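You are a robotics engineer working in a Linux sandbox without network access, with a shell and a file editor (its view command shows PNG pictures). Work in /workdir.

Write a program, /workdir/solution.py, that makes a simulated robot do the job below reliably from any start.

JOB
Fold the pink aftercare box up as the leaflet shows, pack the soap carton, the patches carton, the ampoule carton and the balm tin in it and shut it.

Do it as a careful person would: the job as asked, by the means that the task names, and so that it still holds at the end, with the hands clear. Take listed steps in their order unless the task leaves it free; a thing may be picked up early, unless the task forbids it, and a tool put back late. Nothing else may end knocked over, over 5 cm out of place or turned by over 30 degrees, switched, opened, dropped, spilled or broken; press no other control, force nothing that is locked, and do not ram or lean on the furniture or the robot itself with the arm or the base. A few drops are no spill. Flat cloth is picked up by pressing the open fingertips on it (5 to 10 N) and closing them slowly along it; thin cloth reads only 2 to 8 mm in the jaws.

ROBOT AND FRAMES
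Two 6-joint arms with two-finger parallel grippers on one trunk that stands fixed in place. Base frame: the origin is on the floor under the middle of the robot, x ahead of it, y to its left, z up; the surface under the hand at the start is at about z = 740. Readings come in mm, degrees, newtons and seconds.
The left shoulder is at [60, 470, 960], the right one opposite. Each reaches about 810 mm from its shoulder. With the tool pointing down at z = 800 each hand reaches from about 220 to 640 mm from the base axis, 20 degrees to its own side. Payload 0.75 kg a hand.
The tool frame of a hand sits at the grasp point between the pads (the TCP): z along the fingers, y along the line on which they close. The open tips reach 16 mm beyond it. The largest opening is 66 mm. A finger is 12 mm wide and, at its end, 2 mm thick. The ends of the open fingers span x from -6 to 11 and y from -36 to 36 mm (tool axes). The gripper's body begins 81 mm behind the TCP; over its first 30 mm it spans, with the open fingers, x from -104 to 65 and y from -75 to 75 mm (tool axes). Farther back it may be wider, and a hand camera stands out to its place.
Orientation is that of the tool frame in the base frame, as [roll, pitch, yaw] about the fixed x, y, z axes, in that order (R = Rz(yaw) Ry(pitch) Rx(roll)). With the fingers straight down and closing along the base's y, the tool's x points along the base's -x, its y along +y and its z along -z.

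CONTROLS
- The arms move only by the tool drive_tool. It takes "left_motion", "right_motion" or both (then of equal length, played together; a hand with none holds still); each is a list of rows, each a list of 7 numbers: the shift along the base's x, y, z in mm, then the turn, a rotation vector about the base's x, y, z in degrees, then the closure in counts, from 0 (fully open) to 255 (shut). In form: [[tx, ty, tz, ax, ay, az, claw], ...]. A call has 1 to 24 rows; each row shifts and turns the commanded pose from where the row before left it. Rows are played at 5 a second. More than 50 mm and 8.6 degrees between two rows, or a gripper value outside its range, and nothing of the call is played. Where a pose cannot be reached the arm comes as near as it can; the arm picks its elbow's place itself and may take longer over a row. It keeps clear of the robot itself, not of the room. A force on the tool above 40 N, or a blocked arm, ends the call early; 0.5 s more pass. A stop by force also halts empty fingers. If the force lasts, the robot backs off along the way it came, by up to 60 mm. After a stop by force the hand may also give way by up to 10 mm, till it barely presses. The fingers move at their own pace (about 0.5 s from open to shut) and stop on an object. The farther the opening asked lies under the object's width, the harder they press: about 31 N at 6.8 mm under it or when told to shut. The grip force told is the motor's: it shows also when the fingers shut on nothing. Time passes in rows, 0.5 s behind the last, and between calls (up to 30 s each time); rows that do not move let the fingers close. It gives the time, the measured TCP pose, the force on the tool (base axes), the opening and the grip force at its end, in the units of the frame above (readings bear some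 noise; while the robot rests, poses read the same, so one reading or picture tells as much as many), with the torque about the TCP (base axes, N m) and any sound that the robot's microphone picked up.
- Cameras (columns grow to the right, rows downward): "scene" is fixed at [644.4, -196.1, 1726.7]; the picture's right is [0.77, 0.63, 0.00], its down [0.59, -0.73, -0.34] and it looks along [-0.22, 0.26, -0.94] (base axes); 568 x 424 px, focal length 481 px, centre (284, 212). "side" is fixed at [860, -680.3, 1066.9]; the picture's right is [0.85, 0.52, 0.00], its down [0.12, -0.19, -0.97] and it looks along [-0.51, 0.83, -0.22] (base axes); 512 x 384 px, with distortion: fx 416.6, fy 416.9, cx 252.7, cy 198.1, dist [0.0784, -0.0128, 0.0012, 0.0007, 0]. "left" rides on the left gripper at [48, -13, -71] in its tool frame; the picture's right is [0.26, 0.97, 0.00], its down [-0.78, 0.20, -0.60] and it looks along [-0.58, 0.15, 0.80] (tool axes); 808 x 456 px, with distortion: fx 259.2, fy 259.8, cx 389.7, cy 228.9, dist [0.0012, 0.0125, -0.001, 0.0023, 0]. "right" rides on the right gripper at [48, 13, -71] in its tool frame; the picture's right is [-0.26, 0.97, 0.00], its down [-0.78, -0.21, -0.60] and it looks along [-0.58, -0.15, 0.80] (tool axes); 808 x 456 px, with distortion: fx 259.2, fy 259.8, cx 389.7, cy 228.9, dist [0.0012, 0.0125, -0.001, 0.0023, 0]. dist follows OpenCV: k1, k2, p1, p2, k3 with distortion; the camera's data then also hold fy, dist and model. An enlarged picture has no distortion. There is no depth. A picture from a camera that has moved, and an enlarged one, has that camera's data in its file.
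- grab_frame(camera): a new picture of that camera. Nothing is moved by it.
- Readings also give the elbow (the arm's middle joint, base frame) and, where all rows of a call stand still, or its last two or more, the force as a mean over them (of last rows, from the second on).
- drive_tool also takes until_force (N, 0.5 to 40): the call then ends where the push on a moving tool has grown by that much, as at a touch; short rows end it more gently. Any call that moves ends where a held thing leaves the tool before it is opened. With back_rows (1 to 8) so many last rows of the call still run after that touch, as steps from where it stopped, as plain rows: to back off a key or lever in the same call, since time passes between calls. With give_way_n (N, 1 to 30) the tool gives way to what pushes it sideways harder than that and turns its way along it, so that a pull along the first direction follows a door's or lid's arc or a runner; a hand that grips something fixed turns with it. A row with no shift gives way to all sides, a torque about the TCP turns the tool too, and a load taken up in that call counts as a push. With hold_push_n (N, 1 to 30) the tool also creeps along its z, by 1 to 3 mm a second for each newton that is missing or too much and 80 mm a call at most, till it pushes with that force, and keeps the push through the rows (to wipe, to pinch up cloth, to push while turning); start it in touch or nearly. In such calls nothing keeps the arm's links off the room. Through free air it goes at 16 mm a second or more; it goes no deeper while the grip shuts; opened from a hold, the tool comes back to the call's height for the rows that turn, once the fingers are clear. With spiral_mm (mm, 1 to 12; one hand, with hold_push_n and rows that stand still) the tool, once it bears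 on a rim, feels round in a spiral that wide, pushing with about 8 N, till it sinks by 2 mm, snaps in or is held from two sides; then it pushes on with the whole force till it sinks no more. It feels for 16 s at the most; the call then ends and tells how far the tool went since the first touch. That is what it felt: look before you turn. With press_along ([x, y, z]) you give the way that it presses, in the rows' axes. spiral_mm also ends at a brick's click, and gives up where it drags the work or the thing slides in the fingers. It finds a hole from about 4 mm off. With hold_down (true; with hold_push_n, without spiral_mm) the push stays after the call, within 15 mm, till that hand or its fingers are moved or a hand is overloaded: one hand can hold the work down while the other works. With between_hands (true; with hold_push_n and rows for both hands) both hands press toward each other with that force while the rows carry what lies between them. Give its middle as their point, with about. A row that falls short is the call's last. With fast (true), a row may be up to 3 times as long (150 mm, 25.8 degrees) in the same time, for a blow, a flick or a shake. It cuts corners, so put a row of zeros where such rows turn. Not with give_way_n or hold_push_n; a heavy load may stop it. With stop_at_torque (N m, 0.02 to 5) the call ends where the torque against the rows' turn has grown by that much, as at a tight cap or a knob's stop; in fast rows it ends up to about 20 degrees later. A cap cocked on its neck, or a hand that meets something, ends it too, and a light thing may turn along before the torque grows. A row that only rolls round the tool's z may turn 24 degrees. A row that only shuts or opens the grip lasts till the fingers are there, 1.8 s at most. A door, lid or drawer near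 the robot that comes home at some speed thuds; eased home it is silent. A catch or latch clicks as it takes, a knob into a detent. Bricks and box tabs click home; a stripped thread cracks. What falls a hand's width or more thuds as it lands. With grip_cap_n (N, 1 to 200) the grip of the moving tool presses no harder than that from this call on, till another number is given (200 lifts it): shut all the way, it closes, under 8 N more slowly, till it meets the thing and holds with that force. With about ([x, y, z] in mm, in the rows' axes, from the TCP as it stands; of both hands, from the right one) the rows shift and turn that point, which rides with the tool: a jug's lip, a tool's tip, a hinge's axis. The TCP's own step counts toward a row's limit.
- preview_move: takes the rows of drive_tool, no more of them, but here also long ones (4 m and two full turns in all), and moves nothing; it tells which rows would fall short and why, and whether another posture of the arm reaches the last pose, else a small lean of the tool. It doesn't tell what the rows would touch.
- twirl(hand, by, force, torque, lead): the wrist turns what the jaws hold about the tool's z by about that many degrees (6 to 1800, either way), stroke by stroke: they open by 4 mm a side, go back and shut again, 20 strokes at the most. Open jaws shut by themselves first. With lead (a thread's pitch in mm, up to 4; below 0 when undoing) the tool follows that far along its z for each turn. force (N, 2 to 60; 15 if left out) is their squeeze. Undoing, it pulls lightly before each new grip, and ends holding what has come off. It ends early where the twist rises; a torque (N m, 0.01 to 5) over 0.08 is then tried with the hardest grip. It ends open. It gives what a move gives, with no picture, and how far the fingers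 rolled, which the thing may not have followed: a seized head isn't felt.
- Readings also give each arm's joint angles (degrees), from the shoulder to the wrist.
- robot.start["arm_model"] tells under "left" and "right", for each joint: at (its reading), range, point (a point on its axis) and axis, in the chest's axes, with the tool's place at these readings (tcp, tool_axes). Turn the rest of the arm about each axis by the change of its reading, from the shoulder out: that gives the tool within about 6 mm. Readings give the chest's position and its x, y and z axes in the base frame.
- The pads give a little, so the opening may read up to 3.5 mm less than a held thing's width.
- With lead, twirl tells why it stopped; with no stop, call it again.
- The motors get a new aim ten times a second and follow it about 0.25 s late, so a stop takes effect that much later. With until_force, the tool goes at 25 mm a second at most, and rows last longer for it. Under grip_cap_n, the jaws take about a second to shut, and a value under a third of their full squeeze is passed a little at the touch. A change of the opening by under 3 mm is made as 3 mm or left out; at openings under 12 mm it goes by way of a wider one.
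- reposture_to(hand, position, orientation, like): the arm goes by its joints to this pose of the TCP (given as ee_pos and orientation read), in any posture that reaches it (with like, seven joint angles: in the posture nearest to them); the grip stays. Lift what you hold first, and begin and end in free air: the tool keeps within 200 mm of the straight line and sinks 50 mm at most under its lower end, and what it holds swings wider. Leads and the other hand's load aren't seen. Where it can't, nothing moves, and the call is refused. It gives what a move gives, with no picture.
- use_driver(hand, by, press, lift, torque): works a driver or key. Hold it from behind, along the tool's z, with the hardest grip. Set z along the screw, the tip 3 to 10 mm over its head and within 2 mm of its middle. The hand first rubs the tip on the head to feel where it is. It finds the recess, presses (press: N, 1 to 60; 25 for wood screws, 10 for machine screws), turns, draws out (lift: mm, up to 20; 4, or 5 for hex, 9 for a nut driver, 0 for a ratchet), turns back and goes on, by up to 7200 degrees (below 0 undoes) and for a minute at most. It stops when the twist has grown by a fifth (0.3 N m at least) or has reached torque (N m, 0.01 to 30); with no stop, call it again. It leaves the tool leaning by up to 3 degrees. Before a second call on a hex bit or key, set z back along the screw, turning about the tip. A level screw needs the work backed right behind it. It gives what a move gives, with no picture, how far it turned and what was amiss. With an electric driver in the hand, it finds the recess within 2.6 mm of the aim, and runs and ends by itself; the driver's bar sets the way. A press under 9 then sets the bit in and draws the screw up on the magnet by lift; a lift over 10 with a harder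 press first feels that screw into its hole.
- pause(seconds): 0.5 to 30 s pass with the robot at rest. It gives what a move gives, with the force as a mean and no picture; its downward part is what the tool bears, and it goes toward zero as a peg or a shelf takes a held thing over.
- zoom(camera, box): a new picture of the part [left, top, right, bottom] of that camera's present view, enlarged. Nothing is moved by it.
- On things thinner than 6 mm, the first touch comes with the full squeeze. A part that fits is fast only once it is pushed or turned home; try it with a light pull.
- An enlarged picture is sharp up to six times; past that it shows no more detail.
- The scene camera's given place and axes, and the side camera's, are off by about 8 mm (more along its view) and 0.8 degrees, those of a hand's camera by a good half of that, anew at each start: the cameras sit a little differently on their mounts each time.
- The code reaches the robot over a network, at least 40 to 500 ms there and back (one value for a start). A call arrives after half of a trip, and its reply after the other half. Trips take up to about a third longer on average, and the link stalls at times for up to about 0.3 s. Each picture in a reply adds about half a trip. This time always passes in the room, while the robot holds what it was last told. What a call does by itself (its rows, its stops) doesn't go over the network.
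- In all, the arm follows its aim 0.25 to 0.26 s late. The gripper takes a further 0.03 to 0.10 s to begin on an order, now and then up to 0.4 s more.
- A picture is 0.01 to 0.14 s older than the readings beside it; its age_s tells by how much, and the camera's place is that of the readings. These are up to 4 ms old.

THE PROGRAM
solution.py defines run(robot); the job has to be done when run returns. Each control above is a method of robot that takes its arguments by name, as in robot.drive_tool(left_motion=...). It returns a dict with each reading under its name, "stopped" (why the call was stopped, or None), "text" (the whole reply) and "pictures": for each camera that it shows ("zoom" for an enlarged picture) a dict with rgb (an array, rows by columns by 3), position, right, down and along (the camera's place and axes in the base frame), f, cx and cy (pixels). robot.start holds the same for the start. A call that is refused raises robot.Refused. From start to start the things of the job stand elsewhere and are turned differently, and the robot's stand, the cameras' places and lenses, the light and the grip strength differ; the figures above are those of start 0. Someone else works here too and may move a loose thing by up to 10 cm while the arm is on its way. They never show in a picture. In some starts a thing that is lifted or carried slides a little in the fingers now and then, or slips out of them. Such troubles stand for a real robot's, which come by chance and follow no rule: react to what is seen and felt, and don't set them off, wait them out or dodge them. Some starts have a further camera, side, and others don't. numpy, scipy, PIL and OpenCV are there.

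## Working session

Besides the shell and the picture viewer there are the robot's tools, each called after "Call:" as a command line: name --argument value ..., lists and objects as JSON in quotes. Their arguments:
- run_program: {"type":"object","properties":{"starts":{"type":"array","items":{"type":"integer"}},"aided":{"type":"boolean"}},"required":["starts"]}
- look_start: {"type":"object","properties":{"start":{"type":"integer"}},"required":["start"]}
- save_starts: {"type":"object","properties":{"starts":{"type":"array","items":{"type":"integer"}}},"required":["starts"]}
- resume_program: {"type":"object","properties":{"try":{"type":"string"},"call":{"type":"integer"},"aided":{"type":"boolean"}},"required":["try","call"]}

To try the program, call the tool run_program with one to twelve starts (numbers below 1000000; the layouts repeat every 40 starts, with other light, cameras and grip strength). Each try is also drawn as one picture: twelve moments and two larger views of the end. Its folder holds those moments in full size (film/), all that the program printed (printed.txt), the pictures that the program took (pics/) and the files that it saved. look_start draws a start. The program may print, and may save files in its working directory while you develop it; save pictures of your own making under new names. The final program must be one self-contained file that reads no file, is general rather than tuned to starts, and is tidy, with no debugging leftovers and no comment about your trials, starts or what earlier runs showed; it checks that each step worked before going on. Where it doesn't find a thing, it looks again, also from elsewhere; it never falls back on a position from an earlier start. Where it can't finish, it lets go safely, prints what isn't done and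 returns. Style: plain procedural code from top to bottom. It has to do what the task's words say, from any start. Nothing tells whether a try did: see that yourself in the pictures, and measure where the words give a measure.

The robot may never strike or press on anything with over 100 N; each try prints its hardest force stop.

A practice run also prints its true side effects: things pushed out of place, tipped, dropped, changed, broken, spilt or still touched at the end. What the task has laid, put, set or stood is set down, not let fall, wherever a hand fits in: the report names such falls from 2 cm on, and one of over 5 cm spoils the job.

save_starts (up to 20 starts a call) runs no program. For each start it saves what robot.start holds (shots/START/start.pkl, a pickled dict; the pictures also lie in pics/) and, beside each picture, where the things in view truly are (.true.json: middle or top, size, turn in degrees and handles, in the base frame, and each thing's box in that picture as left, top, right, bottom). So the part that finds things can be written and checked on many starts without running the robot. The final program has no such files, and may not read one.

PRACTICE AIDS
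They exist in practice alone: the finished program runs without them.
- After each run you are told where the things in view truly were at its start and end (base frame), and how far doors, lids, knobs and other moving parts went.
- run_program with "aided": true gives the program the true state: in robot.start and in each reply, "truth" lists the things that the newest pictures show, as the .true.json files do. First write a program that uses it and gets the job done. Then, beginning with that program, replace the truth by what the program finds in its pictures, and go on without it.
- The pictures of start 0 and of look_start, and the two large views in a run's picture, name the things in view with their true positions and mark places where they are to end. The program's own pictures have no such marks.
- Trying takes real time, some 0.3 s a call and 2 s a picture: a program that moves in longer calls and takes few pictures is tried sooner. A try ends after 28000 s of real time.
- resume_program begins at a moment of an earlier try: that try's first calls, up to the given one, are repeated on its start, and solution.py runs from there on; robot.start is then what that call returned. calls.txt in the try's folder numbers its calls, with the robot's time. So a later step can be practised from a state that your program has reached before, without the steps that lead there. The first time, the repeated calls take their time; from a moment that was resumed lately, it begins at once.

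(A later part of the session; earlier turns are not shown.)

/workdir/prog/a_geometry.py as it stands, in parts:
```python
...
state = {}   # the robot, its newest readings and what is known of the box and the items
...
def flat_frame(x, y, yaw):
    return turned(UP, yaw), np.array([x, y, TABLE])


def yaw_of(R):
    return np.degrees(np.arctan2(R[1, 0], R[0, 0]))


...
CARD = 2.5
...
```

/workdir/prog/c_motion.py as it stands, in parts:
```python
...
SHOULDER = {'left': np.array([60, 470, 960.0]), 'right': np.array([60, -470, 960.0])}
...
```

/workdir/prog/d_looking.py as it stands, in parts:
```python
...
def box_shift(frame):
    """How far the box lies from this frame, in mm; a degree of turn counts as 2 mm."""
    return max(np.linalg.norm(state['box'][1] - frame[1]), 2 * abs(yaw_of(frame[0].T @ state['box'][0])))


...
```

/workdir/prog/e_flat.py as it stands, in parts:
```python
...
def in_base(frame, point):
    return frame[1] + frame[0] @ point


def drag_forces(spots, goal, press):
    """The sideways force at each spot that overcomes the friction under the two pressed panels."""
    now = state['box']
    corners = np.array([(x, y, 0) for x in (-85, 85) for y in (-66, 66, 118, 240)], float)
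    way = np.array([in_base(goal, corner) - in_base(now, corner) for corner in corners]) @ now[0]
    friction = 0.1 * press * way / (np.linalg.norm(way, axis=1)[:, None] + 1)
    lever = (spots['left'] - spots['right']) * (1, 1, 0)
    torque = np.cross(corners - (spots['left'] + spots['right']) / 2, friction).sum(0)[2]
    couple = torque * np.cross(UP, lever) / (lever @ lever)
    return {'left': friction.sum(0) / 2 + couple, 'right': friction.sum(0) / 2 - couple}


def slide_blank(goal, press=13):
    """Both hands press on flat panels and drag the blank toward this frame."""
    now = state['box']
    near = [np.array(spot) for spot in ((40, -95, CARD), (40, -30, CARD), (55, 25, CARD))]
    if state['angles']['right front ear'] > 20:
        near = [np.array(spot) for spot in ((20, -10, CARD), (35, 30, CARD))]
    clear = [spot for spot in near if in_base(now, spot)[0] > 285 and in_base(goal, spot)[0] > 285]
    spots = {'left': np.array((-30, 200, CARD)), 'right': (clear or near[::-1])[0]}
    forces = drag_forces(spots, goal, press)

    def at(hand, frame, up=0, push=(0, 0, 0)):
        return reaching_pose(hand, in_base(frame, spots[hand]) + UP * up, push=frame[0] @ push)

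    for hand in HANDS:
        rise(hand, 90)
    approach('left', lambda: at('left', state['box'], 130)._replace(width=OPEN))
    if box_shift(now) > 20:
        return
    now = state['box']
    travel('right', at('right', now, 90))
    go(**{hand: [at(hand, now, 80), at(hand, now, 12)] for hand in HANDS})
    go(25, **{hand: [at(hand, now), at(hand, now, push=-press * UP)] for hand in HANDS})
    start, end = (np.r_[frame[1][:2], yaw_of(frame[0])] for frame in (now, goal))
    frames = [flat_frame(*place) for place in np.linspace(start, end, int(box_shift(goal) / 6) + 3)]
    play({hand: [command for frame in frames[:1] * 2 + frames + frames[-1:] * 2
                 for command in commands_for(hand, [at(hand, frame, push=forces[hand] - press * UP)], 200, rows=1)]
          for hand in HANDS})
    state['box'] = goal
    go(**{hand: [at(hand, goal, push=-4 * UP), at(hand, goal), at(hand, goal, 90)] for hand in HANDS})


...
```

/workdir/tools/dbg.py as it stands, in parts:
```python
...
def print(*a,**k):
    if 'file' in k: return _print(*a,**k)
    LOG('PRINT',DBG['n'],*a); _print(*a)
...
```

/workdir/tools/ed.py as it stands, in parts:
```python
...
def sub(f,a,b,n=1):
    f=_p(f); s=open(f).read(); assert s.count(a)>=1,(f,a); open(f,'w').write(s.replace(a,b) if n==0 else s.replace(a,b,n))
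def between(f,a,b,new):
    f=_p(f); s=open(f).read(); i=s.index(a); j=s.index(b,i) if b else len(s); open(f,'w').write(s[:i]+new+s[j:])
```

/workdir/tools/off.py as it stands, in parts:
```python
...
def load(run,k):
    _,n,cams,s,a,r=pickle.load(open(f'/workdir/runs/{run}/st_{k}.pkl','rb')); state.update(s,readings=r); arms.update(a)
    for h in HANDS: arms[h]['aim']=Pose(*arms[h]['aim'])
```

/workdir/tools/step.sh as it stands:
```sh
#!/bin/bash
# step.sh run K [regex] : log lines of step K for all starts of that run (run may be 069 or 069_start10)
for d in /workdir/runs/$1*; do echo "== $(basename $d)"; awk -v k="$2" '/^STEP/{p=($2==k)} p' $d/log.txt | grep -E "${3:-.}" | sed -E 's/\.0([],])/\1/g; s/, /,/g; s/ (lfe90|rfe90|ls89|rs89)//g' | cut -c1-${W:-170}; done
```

```bash
cd /workdir && cat prog/i_pack.py prog/z_run.py
```

```text
# ---------------------------------------------------------------- packing

PACKING_PLACE = (318, 30, -46)
SEARCH_SPOTS = [(520, -85), (420, 0), (600, -170), (600, 20), (400, -140), (300, 90)]
# forward lean, sideways lean and roll for looks at an item
ITEM_VIEWS = [(22, 0, 0), (32, 0, 0), (6, 0, 0), (-10, 0, 0), (15, 25, 0), (15, -25, 0)]


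def item_views(point, distance):
    """Takes the right hand to each of its views of this point that it can reach: slanting ones, or into the box from above."""
    targets = [facing_pose('right', point, distance, *view) for view in ITEM_VIEWS]
    if boxed(point):
        x = (point - state['box'][1]) @ state['box'][0][:, 0]
        targets = [pose((x + ahead, y, 100), lean(0, 6), (-1, 0, 0), OPEN) for ahead, y in ((25, 0), (45, -15), (10, -15))]
    for target in targets:
        if within_reach('right', target):
            travel('right', target)
            yield


def see_item(name, near, distance, span, views):
    """Looks for an item this far round a point. A sighting at a new place counts only if it holds from another side."""
    for _ in islice(item_views(near, distance), views):
        known, frame = dict(state['items']), look_for(name, near, span)
        if frame is not None:
            moved = has_moved(name, frame[1])
            state['items'][name] = frame
            if not moved or any(still_there(name) for _ in islice(item_views(frame[1], 190), 1, 3)):
                return True
            state['items'] = known
    return False


def find_item(name):
    """Looks for an item where it was last seen, and then all round."""
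    rise('right', 90)
    if name in state['items'] and see_item(name, state['items'][name][1], 190, 110, 2):
        return
    if not any(see_item(name, np.array([x, y, TABLE]), 300, 170, 1) for x, y in SEARCH_SPOTS):
        raise Trouble(f'the {name} is not to be seen')


def grip_pose(name, frame, up=0, gap=0, press=0):
    """The fingers stand on either side of an item that lies at this frame, with a gap of so much in all."""
    size, tilt = ITEMS[name].size, ITEMS[name].tilt
    across = (0, -1, 0) if name == TIN else (-1, 0, 0)
    return pose((0, 0, 8 + up), lean(0, tilt), across, min(OPEN, size[1] + gap), push=-press * UP, frame=frame)


def pick_up(name):
    """Takes an item by its long sides. Returns whether it is in the hand."""
    travel('right', grip_pose(name, state['items'][name], 54, OPEN))
    if not still_there(name):
        return False
    frame = state['items'][name]
    go(70, right=[grip_pose(name, frame, up, 16) for up in (54, 54, 54, 20, 0)])
    # a finger that has come down on something leaves the hand too high
    if off_aim('right')[2] < 4.5:
        go(60, cap=10, right=[grip_pose(name, frame)._replace(squeeze=SHUT)] * 5)
        if abs(reading('right', 'gripper_width') - ITEMS[name].size[1]) < 5:
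            arms['right']['holds'] = name
            return True
    go(60, right=[grip_pose(name, frame, 0, 16)] * 3 + [grip_pose(name, frame, 80, 16)])
    return False


def set_down(frame):
    """Lowers the held item till it rests at this frame, and lets it go."""
    name = arms['right']['holds']
    go(60, right=grip_pose(name, frame, 8))
    go(20, right=grip_pose(name, frame, press=2))
    arms['right']['holds'] = None
    state['items'][name] = frame
    go(40, right=[grip_pose(name, frame, gap=4)] * 4)
    go(60, right=grip_pose(name, frame, 75, 4))
    resync('right')


def rake_plan(name):
    """The way in which an item has to be pulled, square to one of its sides, and how far, to come within reach."""
    R, t = state['items'][name]
    way = min((sign * R[:, axis] for sign in (1, -1) for axis in (0, 1)), key=lambda way: way @ outward_at(t))
    for pull in range(0, 200, 5):
        if within_reach('right', grip_pose(name, (R, t + pull * way))):
            break
    return way, pull + 10 * (pull > 0)


def room_for(name):
    """Points on the table that have to be free, to pull the item within reach and to grip it there."""
    (R, t), size, (way, pull) = state['items'][name], ITEMS[name].size, rake_plan(name)
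    fingers = [R @ (x, side * (size[1] / 2 + y), 0) for x in (-8, 8) for y in (4, 16) for side in (1, -1)]
    points = [t + pull * way + finger for finger in fingers]
    if pull:
        width, depth = np.abs(np.cross(UP, way) @ R) @ size, np.abs(way @ R) @ size
        points += [t + along * way + across * np.cross(UP, way) for across in np.linspace(-width / 2, width / 2, 4)
                   for along in np.arange(-depth / 2 - 22, pull + depth / 2 + 15, 10)]
    return np.array(points)


def clearance(name, frame, points):
    """How far the nearest of these points is from an item that lies at this frame."""
    outside = np.maximum(np.abs((points - frame[1]) @ frame[0])[:, :2] - np.array(ITEMS[name].size[:2]) / 2, 0)
    return np.linalg.norm(outside, axis=1).min()


def loose_items():
    return [name for name, (_, t) in state['items'].items() if not boxed(t)]


def in_the_way(name, points, margin=3):
    """The other loose items that come this close to any of these points."""
    return [other for other in loose_items() if other != name and clearance(other, state['items'][other], points) < margin]


def move_aside(name, room):
    """Moves an item out of this room, to where another lay before, or else straight into the box."""
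    others = np.array([t for other, (_, t) in state['items'].items() if other != name])
    free = [frame for frame in (item_frame(name, t, yaw_of(R)) for R, t in state['spots'])
            if clearance(name, frame, room) > 12 and clearance(name, frame, others) > 50
            and within_reach('right', grip_pose(name, frame))]
    if not pick_up(name):
        return
    if free:
        go(60, right=[grip_pose(name, state['items'][name], 30), grip_pose(name, free[0], 30)])
        set_down(free[0])
    else:
        put_in_box(name)


def shove(name, other):
    """The shut fingers push an item along its length, past another that lies too close beside it."""
    (R, t), half = state['items'][name], ITEMS[name].size[0] / 2
    middle, plans = np.mean([spot for _, spot in state['spots']], 0), []
    for way in (R[:, 0], -R[:, 0]):
        far = max(20, (state['items'][other][1] - t) @ way + ITEMS[other].size[0] / 2 + 25)
        track = np.array([t + along * way for along in np.arange(-half - 30, far + half, 10)])
        plans.append((len(in_the_way(name, track[:3])), len(in_the_way(name, track)),
                      np.linalg.norm(t + far * way - middle), far, way))
    far, way = min(plans, key=lambda plan: plan[:3])[3:]

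    def at(along, up=0):
        return reaching_pose('right', t + (along - half - 7) * way + (8 + up) * UP)

    travel('right', at(-10, 60))
    go(70, right=at(-10))
    if off_aim('right')[2] < 4.5:
        go(40, right=at(far))
        state['items'][name] = R, t + far * way
    rise('right', 90)


def rake(name, way, pull):
    """The slanting fingers bear on the item's far upper edge, and pull it nearer."""
    (R, t), size = state['items'][name], ITEMS[name].size
    depth = 35 if name == TIN else np.abs(way @ R) @ size
    start = t + size[2] * UP - way * (depth / 2 + 11)
    reach = start - SHOULDER['right']

    def at(pulled, up=0, press=0):
        tilt = np.degrees(np.arcsin(np.clip((np.linalg.norm(reach[:2]) - pulled / 2 - 578) / 221, 0.3, 0.8)))
        tip = start + pulled * way + UP * (up - 11 / np.tan(np.radians(tilt + 18)))
        return pose(tip, sind(tilt) * outward_at(start) - cosd(tilt) * UP, way, 24, push=-press * UP, frame=BASE)

    travel('right', at(depth, 50)._replace(width=OPEN))
    if not still_there(name):
        return
    go(right=[at(0, 45), at(0, 14)])
    go(20, right=[at(0), at(0, press=3)])
    go(50, right=[at(pulled, press=3) for pulled in np.linspace(0, pull, 6)[1:]])
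    go(40, right=[at(pull), at(pull - 6, 15)])
    go(right=at(pull - 6, 70))
    state['items'][name] = R, t + pull * way


def place_in_box(name):
    return state['box'][0], in_base(state['box'], (*ITEMS[name].place, CARD))


def packed(name, flat=True):
    """Whether the item was last seen in the box, clear of where the wings and the flap go, and flat on its floor."""
    R, t = state['items'][name]
    middle = (t - state['box'][1]) @ state['box'][0]
    half = np.full(2, 23) if name == TIN else np.abs(state['box'][0].T @ R)[:2, :2] @ ITEMS[name].size[:2] / 2
    return middle[2] < (7 if flat else 25) and np.all(np.abs(middle[:2] - (0, 3)) + half < (79, 57))


def put_in_box(name):
    """Carries the held item over the wall, looks past it at the box, and sets it down in its place."""
    origin, over = state['items'][name], (-20, -45, CARD) if name == TIN else (-40, 0, CARD)
    go(80, right=grip_pose(name, origin, 72 + TABLE - origin[1][2]))
    approach('right', lambda: grip_pose(name, (state['box'][0], in_base(state['box'], over)), 80))
    go(right=grip_pose(name, place_in_box(name), 66))
    set_down(place_in_box(name))


def make_room(name, other):
    """Gets another item out of the way. Two that hinder each other are pulled nearer together, and then parted."""
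    hindered = in_the_way(other, room_for(other))
    if not hindered and rake_plan(other)[1] == 0:
        move_aside(other, room_for(name))
    elif hindered and rake_plan(name)[1] == 0:
        shove(name, other)
    else:
        pulled = name if hindered and rake_plan(name)[1] > rake_plan(other)[1] else other
        rake(pulled, *rake_plan(pulled))


def pack(name):
    """Puts one item in the box, and pulls it nearer first if it lies beyond the reach of an upright hand."""
    seen_inside = 0
    for tries in range(14):
        shift_box(*PACKING_PLACE, 25)
        for item in [other for other in loose_items() if other != name] + [name]:
            find_item(item)
        seen_inside += boxed(state['items'][name][1])
        if packed(name, flat=seen_inside < 3):
            return
        hindering = in_the_way(name, room_for(name), 3 if tries < 6 else 11)
        try:
            if hindering:
                make_room(name, hindering[0])
            elif rake_plan(name)[1] > 0:
                rake(name, *rake_plan(name))
            elif pick_up(name):
                put_in_box(name)
                if still_there(name) and packed(name):
                    return
        except Slip as slip:
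            print(f'Trying again: {slip}')
    raise Trouble(f'the {name} does not get into the box')


def find_items():
    park('left')
    for name in ITEMS:
        find_item(name)
    state['spots'] = list(state['items'].values())


# ---------------------------------------------------------------- the job

TRIES = 6
STEPS = [('find the blank', calibrate),
         ('fold the left side up', fold_left_side),
         ('fold the right side up', fold_right_side),
         ('fold the front ears in', fold_front_ears),
         ('crease the inner wall', crease_front),
         ('roll the front wall in', fold_front),
         ('fold the back ears in', fold_back_ears),
         ('crease the wings', fold_wings),
         ('crease the flap', fold_flap),
         ('fold the back wall up', raise_back),
         ('find the items', find_items),
         *[(f'pack the {name}', partial(pack, name)) for name in ITEMS],
         ('shut the lid', shut_lid)]


def ease_off():
    """Takes the load off both hands, and puts a held item back where it was taken."""
    go(40, **{hand: [arms[hand]['aim']] * 3 for hand in HANDS})
    name = arms['right']['holds']
    if name:
        rise('right', 90)
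        travel('right', grip_pose(name, state['items'][name], 80))
        set_down(state['items'][name])


def withdraw(hand):
    here = arms[hand]['aim']
    here = here._replace(width=min(OPEN, here.width + 20))
    if here.p[2] < TABLE + 200:
        go(40, **{hand: [here] * 5 + [here._replace(p=here.p - 55 * here.R[:, 2])]})
    rise(hand, 150)
    park(hand)


def let_go():
    """Takes the hands clear of the box, the upper one first."""
    hands = sorted(HANDS, key=lambda hand: -reading(hand, 'ee_pos')[2])
    for move in (ease_off, partial(withdraw, hands[0]), partial(withdraw, hands[1])):
        for hand in HANDS:
            take_stock(hand)
        with suppress(Trouble, state['robot'].Refused):
            move()


def attempt(name, step):
    """Does one step; after trouble it lets go, finds the box anew and tries again."""
    for tries in range(TRIES):
        try:
            if tries and state['calibrated']:
                park('right')
                find_box('left', state['guesses'])
                park('left')
            step()
            return True
        except (Trouble, state['robot'].Refused) as trouble:
            print(f'Could not {name}: {trouble}')
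            let_go()
    return False


def run(robot):
    start_up(robot)
    for number, (name, step) in enumerate(STEPS):
        if not attempt(name, step):
            print('Not done:', '; '.join(name for name, _ in STEPS[number:]))
            return
```

```bash
cd /workdir && ls shots | tr '\n' ' '; echo; ls shots/33 shots/33/pics 2>/dev/null; ls tools
```

```text
0 1 10 11 12 13 14 15 16 17 18 19 2 20 21 22 23 24 25 26 27 28 29 3 30 31 32 33 34 35 36 37 38 39 4 5 6 7 8 9 
shots/33:
pics
start.pkl

shots/33/pics:
000_left.json
000_left.png
000_left.true.json
000_right.json
000_right.png
000_right.true.json
000_scene.json
000_scene.png
000_scene.true.json
000_side.json
000_side.png
000_side.true.json
body.py
build.py
catch2.py
catches.py
clear.py
contact.py
dbg.py
dry.py
dry_extra.keep
dry_extra.py
ed.py
errs.py
evali.py
evalv.py
fingerfit.py
forces.py
it.py
l.sh
last.py
lastpics.py
margin.py
mk.py
mount.py
off.py
pics.py
recal.py
ridge.py
servo.py
sheet.py
show.py
showi.py
step.sh
tr.sh
tuck.py
util.py
vt.py
```

```bash
cd /workdir && cat shots/33/pics/000_scene.true.json | head -c 1500; echo; cat tools/dry_extra.py; cat tools/ed.py; tools/step.sh 097_start114 7 | head -60
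```

```text
{"time_s": 0.0, "things": [{"name": "pink aftercare box", "centre": [294.0, 146.0, 741.0], "size": [173.0, 133.0, 3.0], "yaw": -65.0, "tilt": 0, "foot_top_z": [740.0, 743.0], "box": [227, 171, 283, 224]}, {"name": "soap carton", "centre": [485.0, -70.0, 758.0], "size": [62.0, 42.0, 20.0], "yaw": -45.0, "tilt": 0, "foot_top_z": [748.0, 768.0], "box": [298, 253, 322, 277]}, {"name": "pink aftercare box inside", "top": [295.0, 147.0, 743.0], "size": [146.0, 96.0], "yaw": -65.0}, {"name": "patches carton", "centre": [633.0, -64.0, 757.0], "size": [66.0, 46.0, 18.0], "yaw": -45.0, "tilt": 0, "foot_top_z": [748.0, 766.0], "box": [346, 254, 372, 280]}, {"name": "ampoule carton", "centre": [563.0, 8.0, 757.0], "size": [70.0, 30.0, 19.0], "yaw": -45.0, "tilt": 0, "foot_top_z": [748.0, 767.0], "box": [326, 230, 349, 253]}, {"name": "balm tin", "centre": [555.0, -141.0, 757.0], "size": [46.0, 46.0, 18.0], "yaw": -45.0, "tilt": 0, "foot_top_z": [748.0, 766.0], "box": [323, 283, 339, 299]}, {"name": "pink aftercare box back wall", "centre": [377.0, 186.0, 741.0], "moves": "turns", "axis": [0.42, -0.91, 0.0], "pivot": [354.0, 175.0, 741.0], "now": -0.0, "shut_open": [90.0, 0.0], "box": [269, 152, 299, 209]}, {"name": "pink aftercare box right side", "centre": [341.0, 45.0, 741.0], "moves": "turns", "axis": [-0.91, -0.42, 0.0], "pivot": [330.0, 68.0, 741.0], "now": -0.0, "shut_open": [90.0, 0.0], "box": [244, 209, 288, 238]}, {"name": "pink aftercare box right back ear", "centre": [424.0, 8
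import json
_look=look
def look(hand,doubt=(),still=False):
    for n in EARS:
        if state['angles'][n]==70: state['angles'][n]=80.
    return _look(hand,doubt,still)
WORLD={}
for f in glob.glob('/workdir/shots/%s/pics/*.true.json'%os.environ.get('LAYOUT',5)):
    j=json.load(open(f))
    for t in j if isinstance(j,list) else j.get('things',j):
        if t['name'] in ITEMS: WORLD[t['name']]=item_frame(t['name'],np.array(t['centre'])-UP*ITEMS[t['name']].size[2]/2,t['yaw'])
def look_for(name,near,span,*o):
    CALLS[0]+=2; return state['items'].get(name,WORLD[name])
def tell(n):
    g=globals()[n]
    def f(*a): print('  ',n,*[x for x in a if isinstance(x,(str,int))]); return g(*a)
    globals()[n]=f
tell('rake'); tell('move_aside')
import os
def _p(f): return '/workdir/'+f if os.path.exists('/workdir/'+f) else '/workdir/prog/'+f+'.py'*(not f.endswith('.py'))
def sub(f,a,b,n=1):
    f=_p(f); s=open(f).read(); assert s.count(a)>=1,(f,a); open(f,'w').write(s.replace(a,b) if n==0 else s.replace(a,b,n))
def between(f,a,b,new):
    f=_p(f); s=open(f).read(); i=s.index(a); j=s.index(b,i) if b else len(s); open(f,'w').write(s[:i]+new+s[j:])
== 097_start114
STEP 7 crease the wings call 429 t 1004
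 look 432 fold_flat l   203/0.97/0.6 [365,109,-16] err [9,5,0] nudge 0.3 rw=2(0)
   shut_on_edge 437 right wing 7 -> 48.3 
   ~ catch_edge 440 rw29 rbe86 lbe87 [357,104,-16,0]
   catch_edge 442 right wing 7 ->  
 look 445 fold_flat l   202/0.99/0.4 [361,106,-14] err [9,4,1] nudge 0.1 rw=14(13)
   shut_on_edge 450 right wing 7 -> 46.7 
   ~ catch_edge 453 rw66 rbe86 lbe87 [352,102,-15,0]
   catch_edge 455 right wing 7 ->  
 look 458 fold_flat l   168/0.99/0.6 [358,112,-15] err [9,5,-0] nudge 0.2 rw=31(36)
   ~ bend_panel 469 rw135 rbe86 lbe87 [350,107,-16,0]
   bend_panel 472 right wing 22.2 127.7 ->  
 look 475 fold_flat l   189/0.98/0.4 [361,110,-15] err [9,4,1] nudge 0.1 rw=80(79)
  TEXT 480 ['stopped in row 3 (left hand): the force on the tool passed its limit at 42 N (the readings are from after the stop); the commanded']
PRINT 480 Could not crease the wings: stopped in row 3 (left hand): the force on the tool passed its limit at 42 N (the readings are from after the stop); the commanded p
 look 491 find_box l   200/0.97/0.5 [350,106,-8] err [10,2,1] nudge 0.2 rw=83(nan)
 look 496 hold_front r   118/0.99/1.2 [342,101,-10] err [2,-3,-1] nudge 0.0 
 look 507 fold_flat l   211/0.97/0.6 [367,100,-17] err [8,5,0] nudge 0.0 rw=83(82)
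   ~ bend_panel 514 rw153 rbe86 lbe87 iw97 [360,95,-17,0]
   bend_panel 516 right wing 45.8 153.0 ->  
 look 519 fold_flat l   182/0.98/0.4 [367,100,-17] err [9,5,0] nudge 0.1 rw=92(91)
 look 523 fold_flat l   104/1.00/1.8 [366,100,-17] err [8,5,0] nudge 0.1 lw=0(0)
   shut_on_edge 528 left wing 16 -> 58.0 
   ~ catch_edge 533 lw22 lbe87 rw91 rbe86 [360,92,-19,0]
   catch_edge 536 left wing 16 ->  
 look 539 fold_flat l   100/1.00/1.9 [368,97,-18] err [7,5,1] nudge 0.1 lw=21(22)
   ~ bend_panel 548 lw78 lbe87 rw91 rbe86 [361,92,-19,0]
   bend_panel 550 left wing 19.0 120.1 ->  
 look 553 fold_flat l   97/1.00/1.7 [371,94,-20] err [6,6,0] nudge 0.1 lw=44(44)
   ~ bend_panel 563 lw136 lbe87 rw90 rbe85 [364,89,-20,0]
   bend_panel 566 left wing 27.8 141.2 ->  
 look 569 fold_flat l   98/0.99/1.9 [373,93,-20] err [6,5,1] nudge 0.1 lw=79(78)
   ~ bend_panel 576 lw154 rw90 lbe87 rbe85 iw97 [366,88,-21,0]
   bend_panel 578 left wing 45.8 153.0 ->  
 look 581 fold_flat l   96/0.99/1.7 [377,92,-20] err [8,5,1] nudge 0.0 lw=92(92)
```

```bash
cd /workdir && cat > /tmp/sp.py <<'E'
import glob,json,numpy as np
for f in sorted(glob.glob('/workdir/prog/[a-z]_*.py')): exec(open(f).read())
goal=flat_frame(382,175,-32)
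for n in range(40):
    j=json.load(open(f'/workdir/shots/{n}/pics/000_scene.true.json'))
    t=[t for t in j['things'] if t['name']=='pink aftercare box']
    if not t:
        for g in glob.glob(f'/workdir/shots/{n}/pics/*.true.json'):
            t+= [t for t in json.load(open(g))['things'] if t['name']=='pink aftercare box']
    t=t[0]; now=flat_frame(*t['centre'][:2],t['yaw']); out=[]
    for s in ((40,-95,2.5),(40,-30,2.5),(55,25,2.5)):
        e=[in_base(fr,np.array(s)) for fr in (now,goal)]
        out.append('x %d r %d/%d'%(e[0][0],*[np.linalg.norm((p-SHOULDER['right'])[:2]) for p in e]))
    print(n,t['centre'][:2],t['yaw'],' | '.join(out))
E
python /tmp/sp.py; grep -n "arrange\|slide_blank" prog/*.py
```

```text
0 [360.0, 153.0] -32.0 x 343 r 593/623 | x 378 r 658/688 | x 419 r 712/742
1 [326.0, 136.0] -58.0 x 266 r 561/623 | x 321 r 614/688 | x 376 r 654/742
2 [293.0, 150.0] -52.0 x 242 r 560/623 | x 293 r 616/688 | x 346 r 657/742
3 [300.0, 139.0] -65.0 x 230 r 559/623 | x 289 r 605/688 | x 345 r 637/742
4 [357.0, 155.0] -40.0 x 326 r 590/623 | x 368 r 653/688 | x 415 r 704/742
5 [338.0, 89.0] -21.0 x 341 r 535/623 | x 364 r 599/688 | x 398 r 656/742
6 [324.0, 99.0] -21.0 x 327 r 537/623 | x 350 r 601/688 | x 384 r 658/742
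7 [324.0, 109.0] -37.0 x 298 r 535/623 | x 337 r 599/688 | x 382 r 651/742
8 [329.0, 149.0] -51.0 x 280 r 572/623 | x 330 r 630/688 | x 383 r 674/742
9 [319.0, 158.0] -20.0 x 324 r 587/623 | x 346 r 652/688 | x 379 r 708/742
10 [334.0, 114.0] -63.0 x 267 r 546/623 | x 325 r 596/688 | x 381 r 633/742
11 [328.0, 122.0] -19.0 x 334 r 561/623 | x 356 r 625/688 | x 388 r 681/742
12 [319.0, 168.0] -21.0 x 322 r 595/623 | x 345 r 660/688 | x 379 r 716/742
13 [356.0, 116.0] -48.0 x 312 r 553/623 | x 360 r 614/688 | x 411 r 662/742
14 [320.0, 116.0] -22.0 x 321 r 549/623 | x 345 r 613/688 | x 380 r 670/742
15 [341.0, 141.0] -80.0 x 254 r 588/623 | x 318 r 622/688 | x 375 r 643/742
16 [357.0, 135.0] -55.0 x 302 r 571/623 | x 355 r 628/688 | x 409 r 672/742
17 [360.0, 121.0] -67.0 x 288 r 565/623 | x 348 r 614/688 | x 404 r 649/742
18 [315.0, 150.0] -64.0 x 247 r 573/623 | x 305 r 621/688 | x 361 r 655/742
19 [367.0, 133.0] -46.0 x 326 r 573/623 | x 373 r 635/688 | x 423 r 685/742
20 [322.0, 142.0] -19.0 x 328 r 575/623 | x 350 r 640/688 | x 382 r 696/742
21 [334.0, 142.0] -44.0 x 296 r 567/623 | x 341 r 629/688 | x 390 r 678/742
22 [315.0, 140.0] -63.0 x 248 r 563/623 | x 306 r 612/688 | x 362 r 647/742
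23 [345.0, 94.0] -71.0 x 268 r 537/623 | x 329 r 582/688 | x 386 r 614/742
24 [353.0, 144.0] -43.0 x 317 r 577/623 | x 361 r 640/688 | x 410 r 690/742
25 [303.0, 161.0] -26.0 x 297 r 578/623 | x 325 r 643/688 | x 363 r 698/742
26 [381.0, 126.0] -52.0 x 330 r 573/623 | x 381 r 633/688 | x 434 r 680/742
27 [328.0, 99.0] -13.0 x 345 r 547/623 | x 360 r 609/688 | x 387 r 666/742
28 [336.0, 94.0] -43.0 x 300 r 525/623 | x 344 r 588/688 | x 393 r 638/742
29 [348.0, 79.0] -26.0 x 342 r 527/623 | x 370 r 592/688 | x 408 r 648/742
30 [336.0, 113.0] -50.0 x 288 r 542/623 | x 338 r 601/688 | x 390 r 647/742
31 [321.0, 135.0] -56.0 x 264 r 557/623 | x 318 r 612/688 | x 372 r 653/742
32 [302.0, 120.0] -35.0 x 280 r 536/623 | x 317 r 600/688 | x 361 r 652/742
33 [294.0, 146.0] -65.0 x 224 r 564/623 | x 283 r 609/688 | x 339 r 641/742
34 [301.0, 154.0] -35.0 x 279 r 567/623 | x 316 r 630/688 | x 360 r 682/742
35 [353.0, 86.0] -52.0 x 302 r 525/623 | x 353 r 585/688 | x 406 r 631/742
36 [361.0, 89.0] -40.0 x 330 r 534/623 | x 372 r 598/688 | x 419 r 650/742
37 [337.0, 89.0] -21.0 x 340 r 535/623 | x 363 r 599/688 | x 397 r 655/742
38 [341.0, 170.0] -36.0 x 317 r 597/623 | x 355 r 661/688 | x 400 r 714/742
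39 [321.0, 155.0] -27.0 x 313 r 580/623 | x 343 r 645/688 | x 381 r 700/742
prog/e_flat.py:21:def slide_blank(goal, press=13):
prog/e_flat.py:52:def arrange(x, y, yaw, leeway=12):
prog/e_flat.py:58:        slide_blank(goal)
prog/e_flat.py:246:    fold_flat('left side', 85, lambda: arrange(382, 175, -32, 14))
prog/e_flat.py:250:    fold_flat('right side', 85, lambda: arrange(362, 168, -32, 16))
prog/f_front.py:71:    arrange(*EARS_PLACE, 10)
prog/f_front.py:239:    fold_flat('inner wall', 54, lambda: arrange(*EARS_PLACE, 26), 0.5)
prog/f_front.py:251:            arrange(*FRONT_PLACE, 12)
```

```bash
cd /workdir && grep -n "_PLACE =" prog/*.py && python - <<'E'
exec(open('/workdir/tools/ed.py').read())
between('e_flat','def slide_blank(goal, press=13):','    forces = drag_forces',
'''def plan_slide(goal):
    """How far toward this frame one slide takes the blank, and where the right hand presses on it.

    All the way, that spot has to be within the hand's reach and clear of the robot's stand.
    """
    now = state['box']
    spots = ((20, -10), (35, 30)) if state['angles']['right front ear'] > 20 else ((40, -95), (40, -30), (55, 25))
    for share, (x, y) in product((1, 0.7, 0.45, 0.25), spots):
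        end = flat_frame(*(place_of(now) + share * (place_of(goal) - place_of(now))))
        track = np.array([in_base(frame, (x, y, 0)) for frame in (now, end)])
        if track[:, 0].min() > 285 and np.linalg.norm((track - SHOULDER['right'])[:, :2], axis=1).max() < 700:
            break
    return end, np.array((x, y, CARD))


def slide_blank(goal, press=13):
    """Both hands press on flat panels and drag the blank toward this frame."""
    now, spots = state['box'], {'left': np.array((-30, 200, CARD))}
    goal, spots['right'] = plan_slide(goal)
''')
sub('e_flat','''    start, end = (np.r_[frame[1][:2], yaw_of(frame[0])] for frame in (now, goal))
    frames = [flat_frame(*place) for place in np.linspace(start, end, int(box_shift(goal) / 6) + 3)]
''','''    frames = [flat_frame(*place) for place in np.linspace(place_of(now), place_of(goal), int(box_shift(goal) / 6) + 3)]
''')
sub('e_flat','''def drag_forces(''','''def place_of(frame):
    return np.r_[frame[1][:2], yaw_of(frame[0])]


def drag_forces(''')
E
sed -n 1,30p prog/a_geometry.py; grep -n "yaw_of(frame\[0\])\|\[1\]\[:2\], yaw_of" prog/*.py
```

```text
prog/a_geometry.py:255:FACE_PANEL, FACE_PLACE = face_samples()
prog/f_front.py:5:EARS_PLACE = (383, 114, -30)   # where the box lies while its front ears are folded
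prog/f_front.py:6:FRONT_PLACE = (370, 99, -30)   # and while its front wall is
prog/g_back.py:5:BACK_PLACE = (361, 96, -18)   # where the box lies while its back is folded
prog/i_pack.py:5:PACKING_PLACE = (318, 30, -46)
prog/j_shut.py:5:SHUTTING_PLACE = (350, 55, -42)
"""Folds the pink mailer box, packs the four items into it and shuts it.

Lengths are in mm, forces in N, and angles in degrees unless they are joint angles (radians).
The box frame has its origin under the middle of the box's floor, x to the right, y toward the
lid and z up. The hand cameras are fitted to a model of the hinged card; that gives the box frame
as the looking arm sees it, and the angle of every crease.
"""
import re
from collections import namedtuple
from contextlib import suppress
from functools import partial
from itertools import islice

import cv2
import numpy as np
from scipy.ndimage import map_coordinates
from scipy.spatial.transform import Rotation

HANDS = ('left', 'right')
TABLE = 740.0
UP = np.array([0.0, 0.0, 1.0])

state = {}   # the robot, its newest readings and what is known of the box and the items
arms = {}    # for each hand: kinematics, calibration and where it was last sent


class Trouble(Exception):
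    """A step did not work out."""


prog/d_looking.py:105:    state['estimate'][PLACE] = *box[1][:2], yaw_of(box[0])
prog/e_flat.py:10:    return np.r_[frame[1][:2], yaw_of(frame[0])]
```

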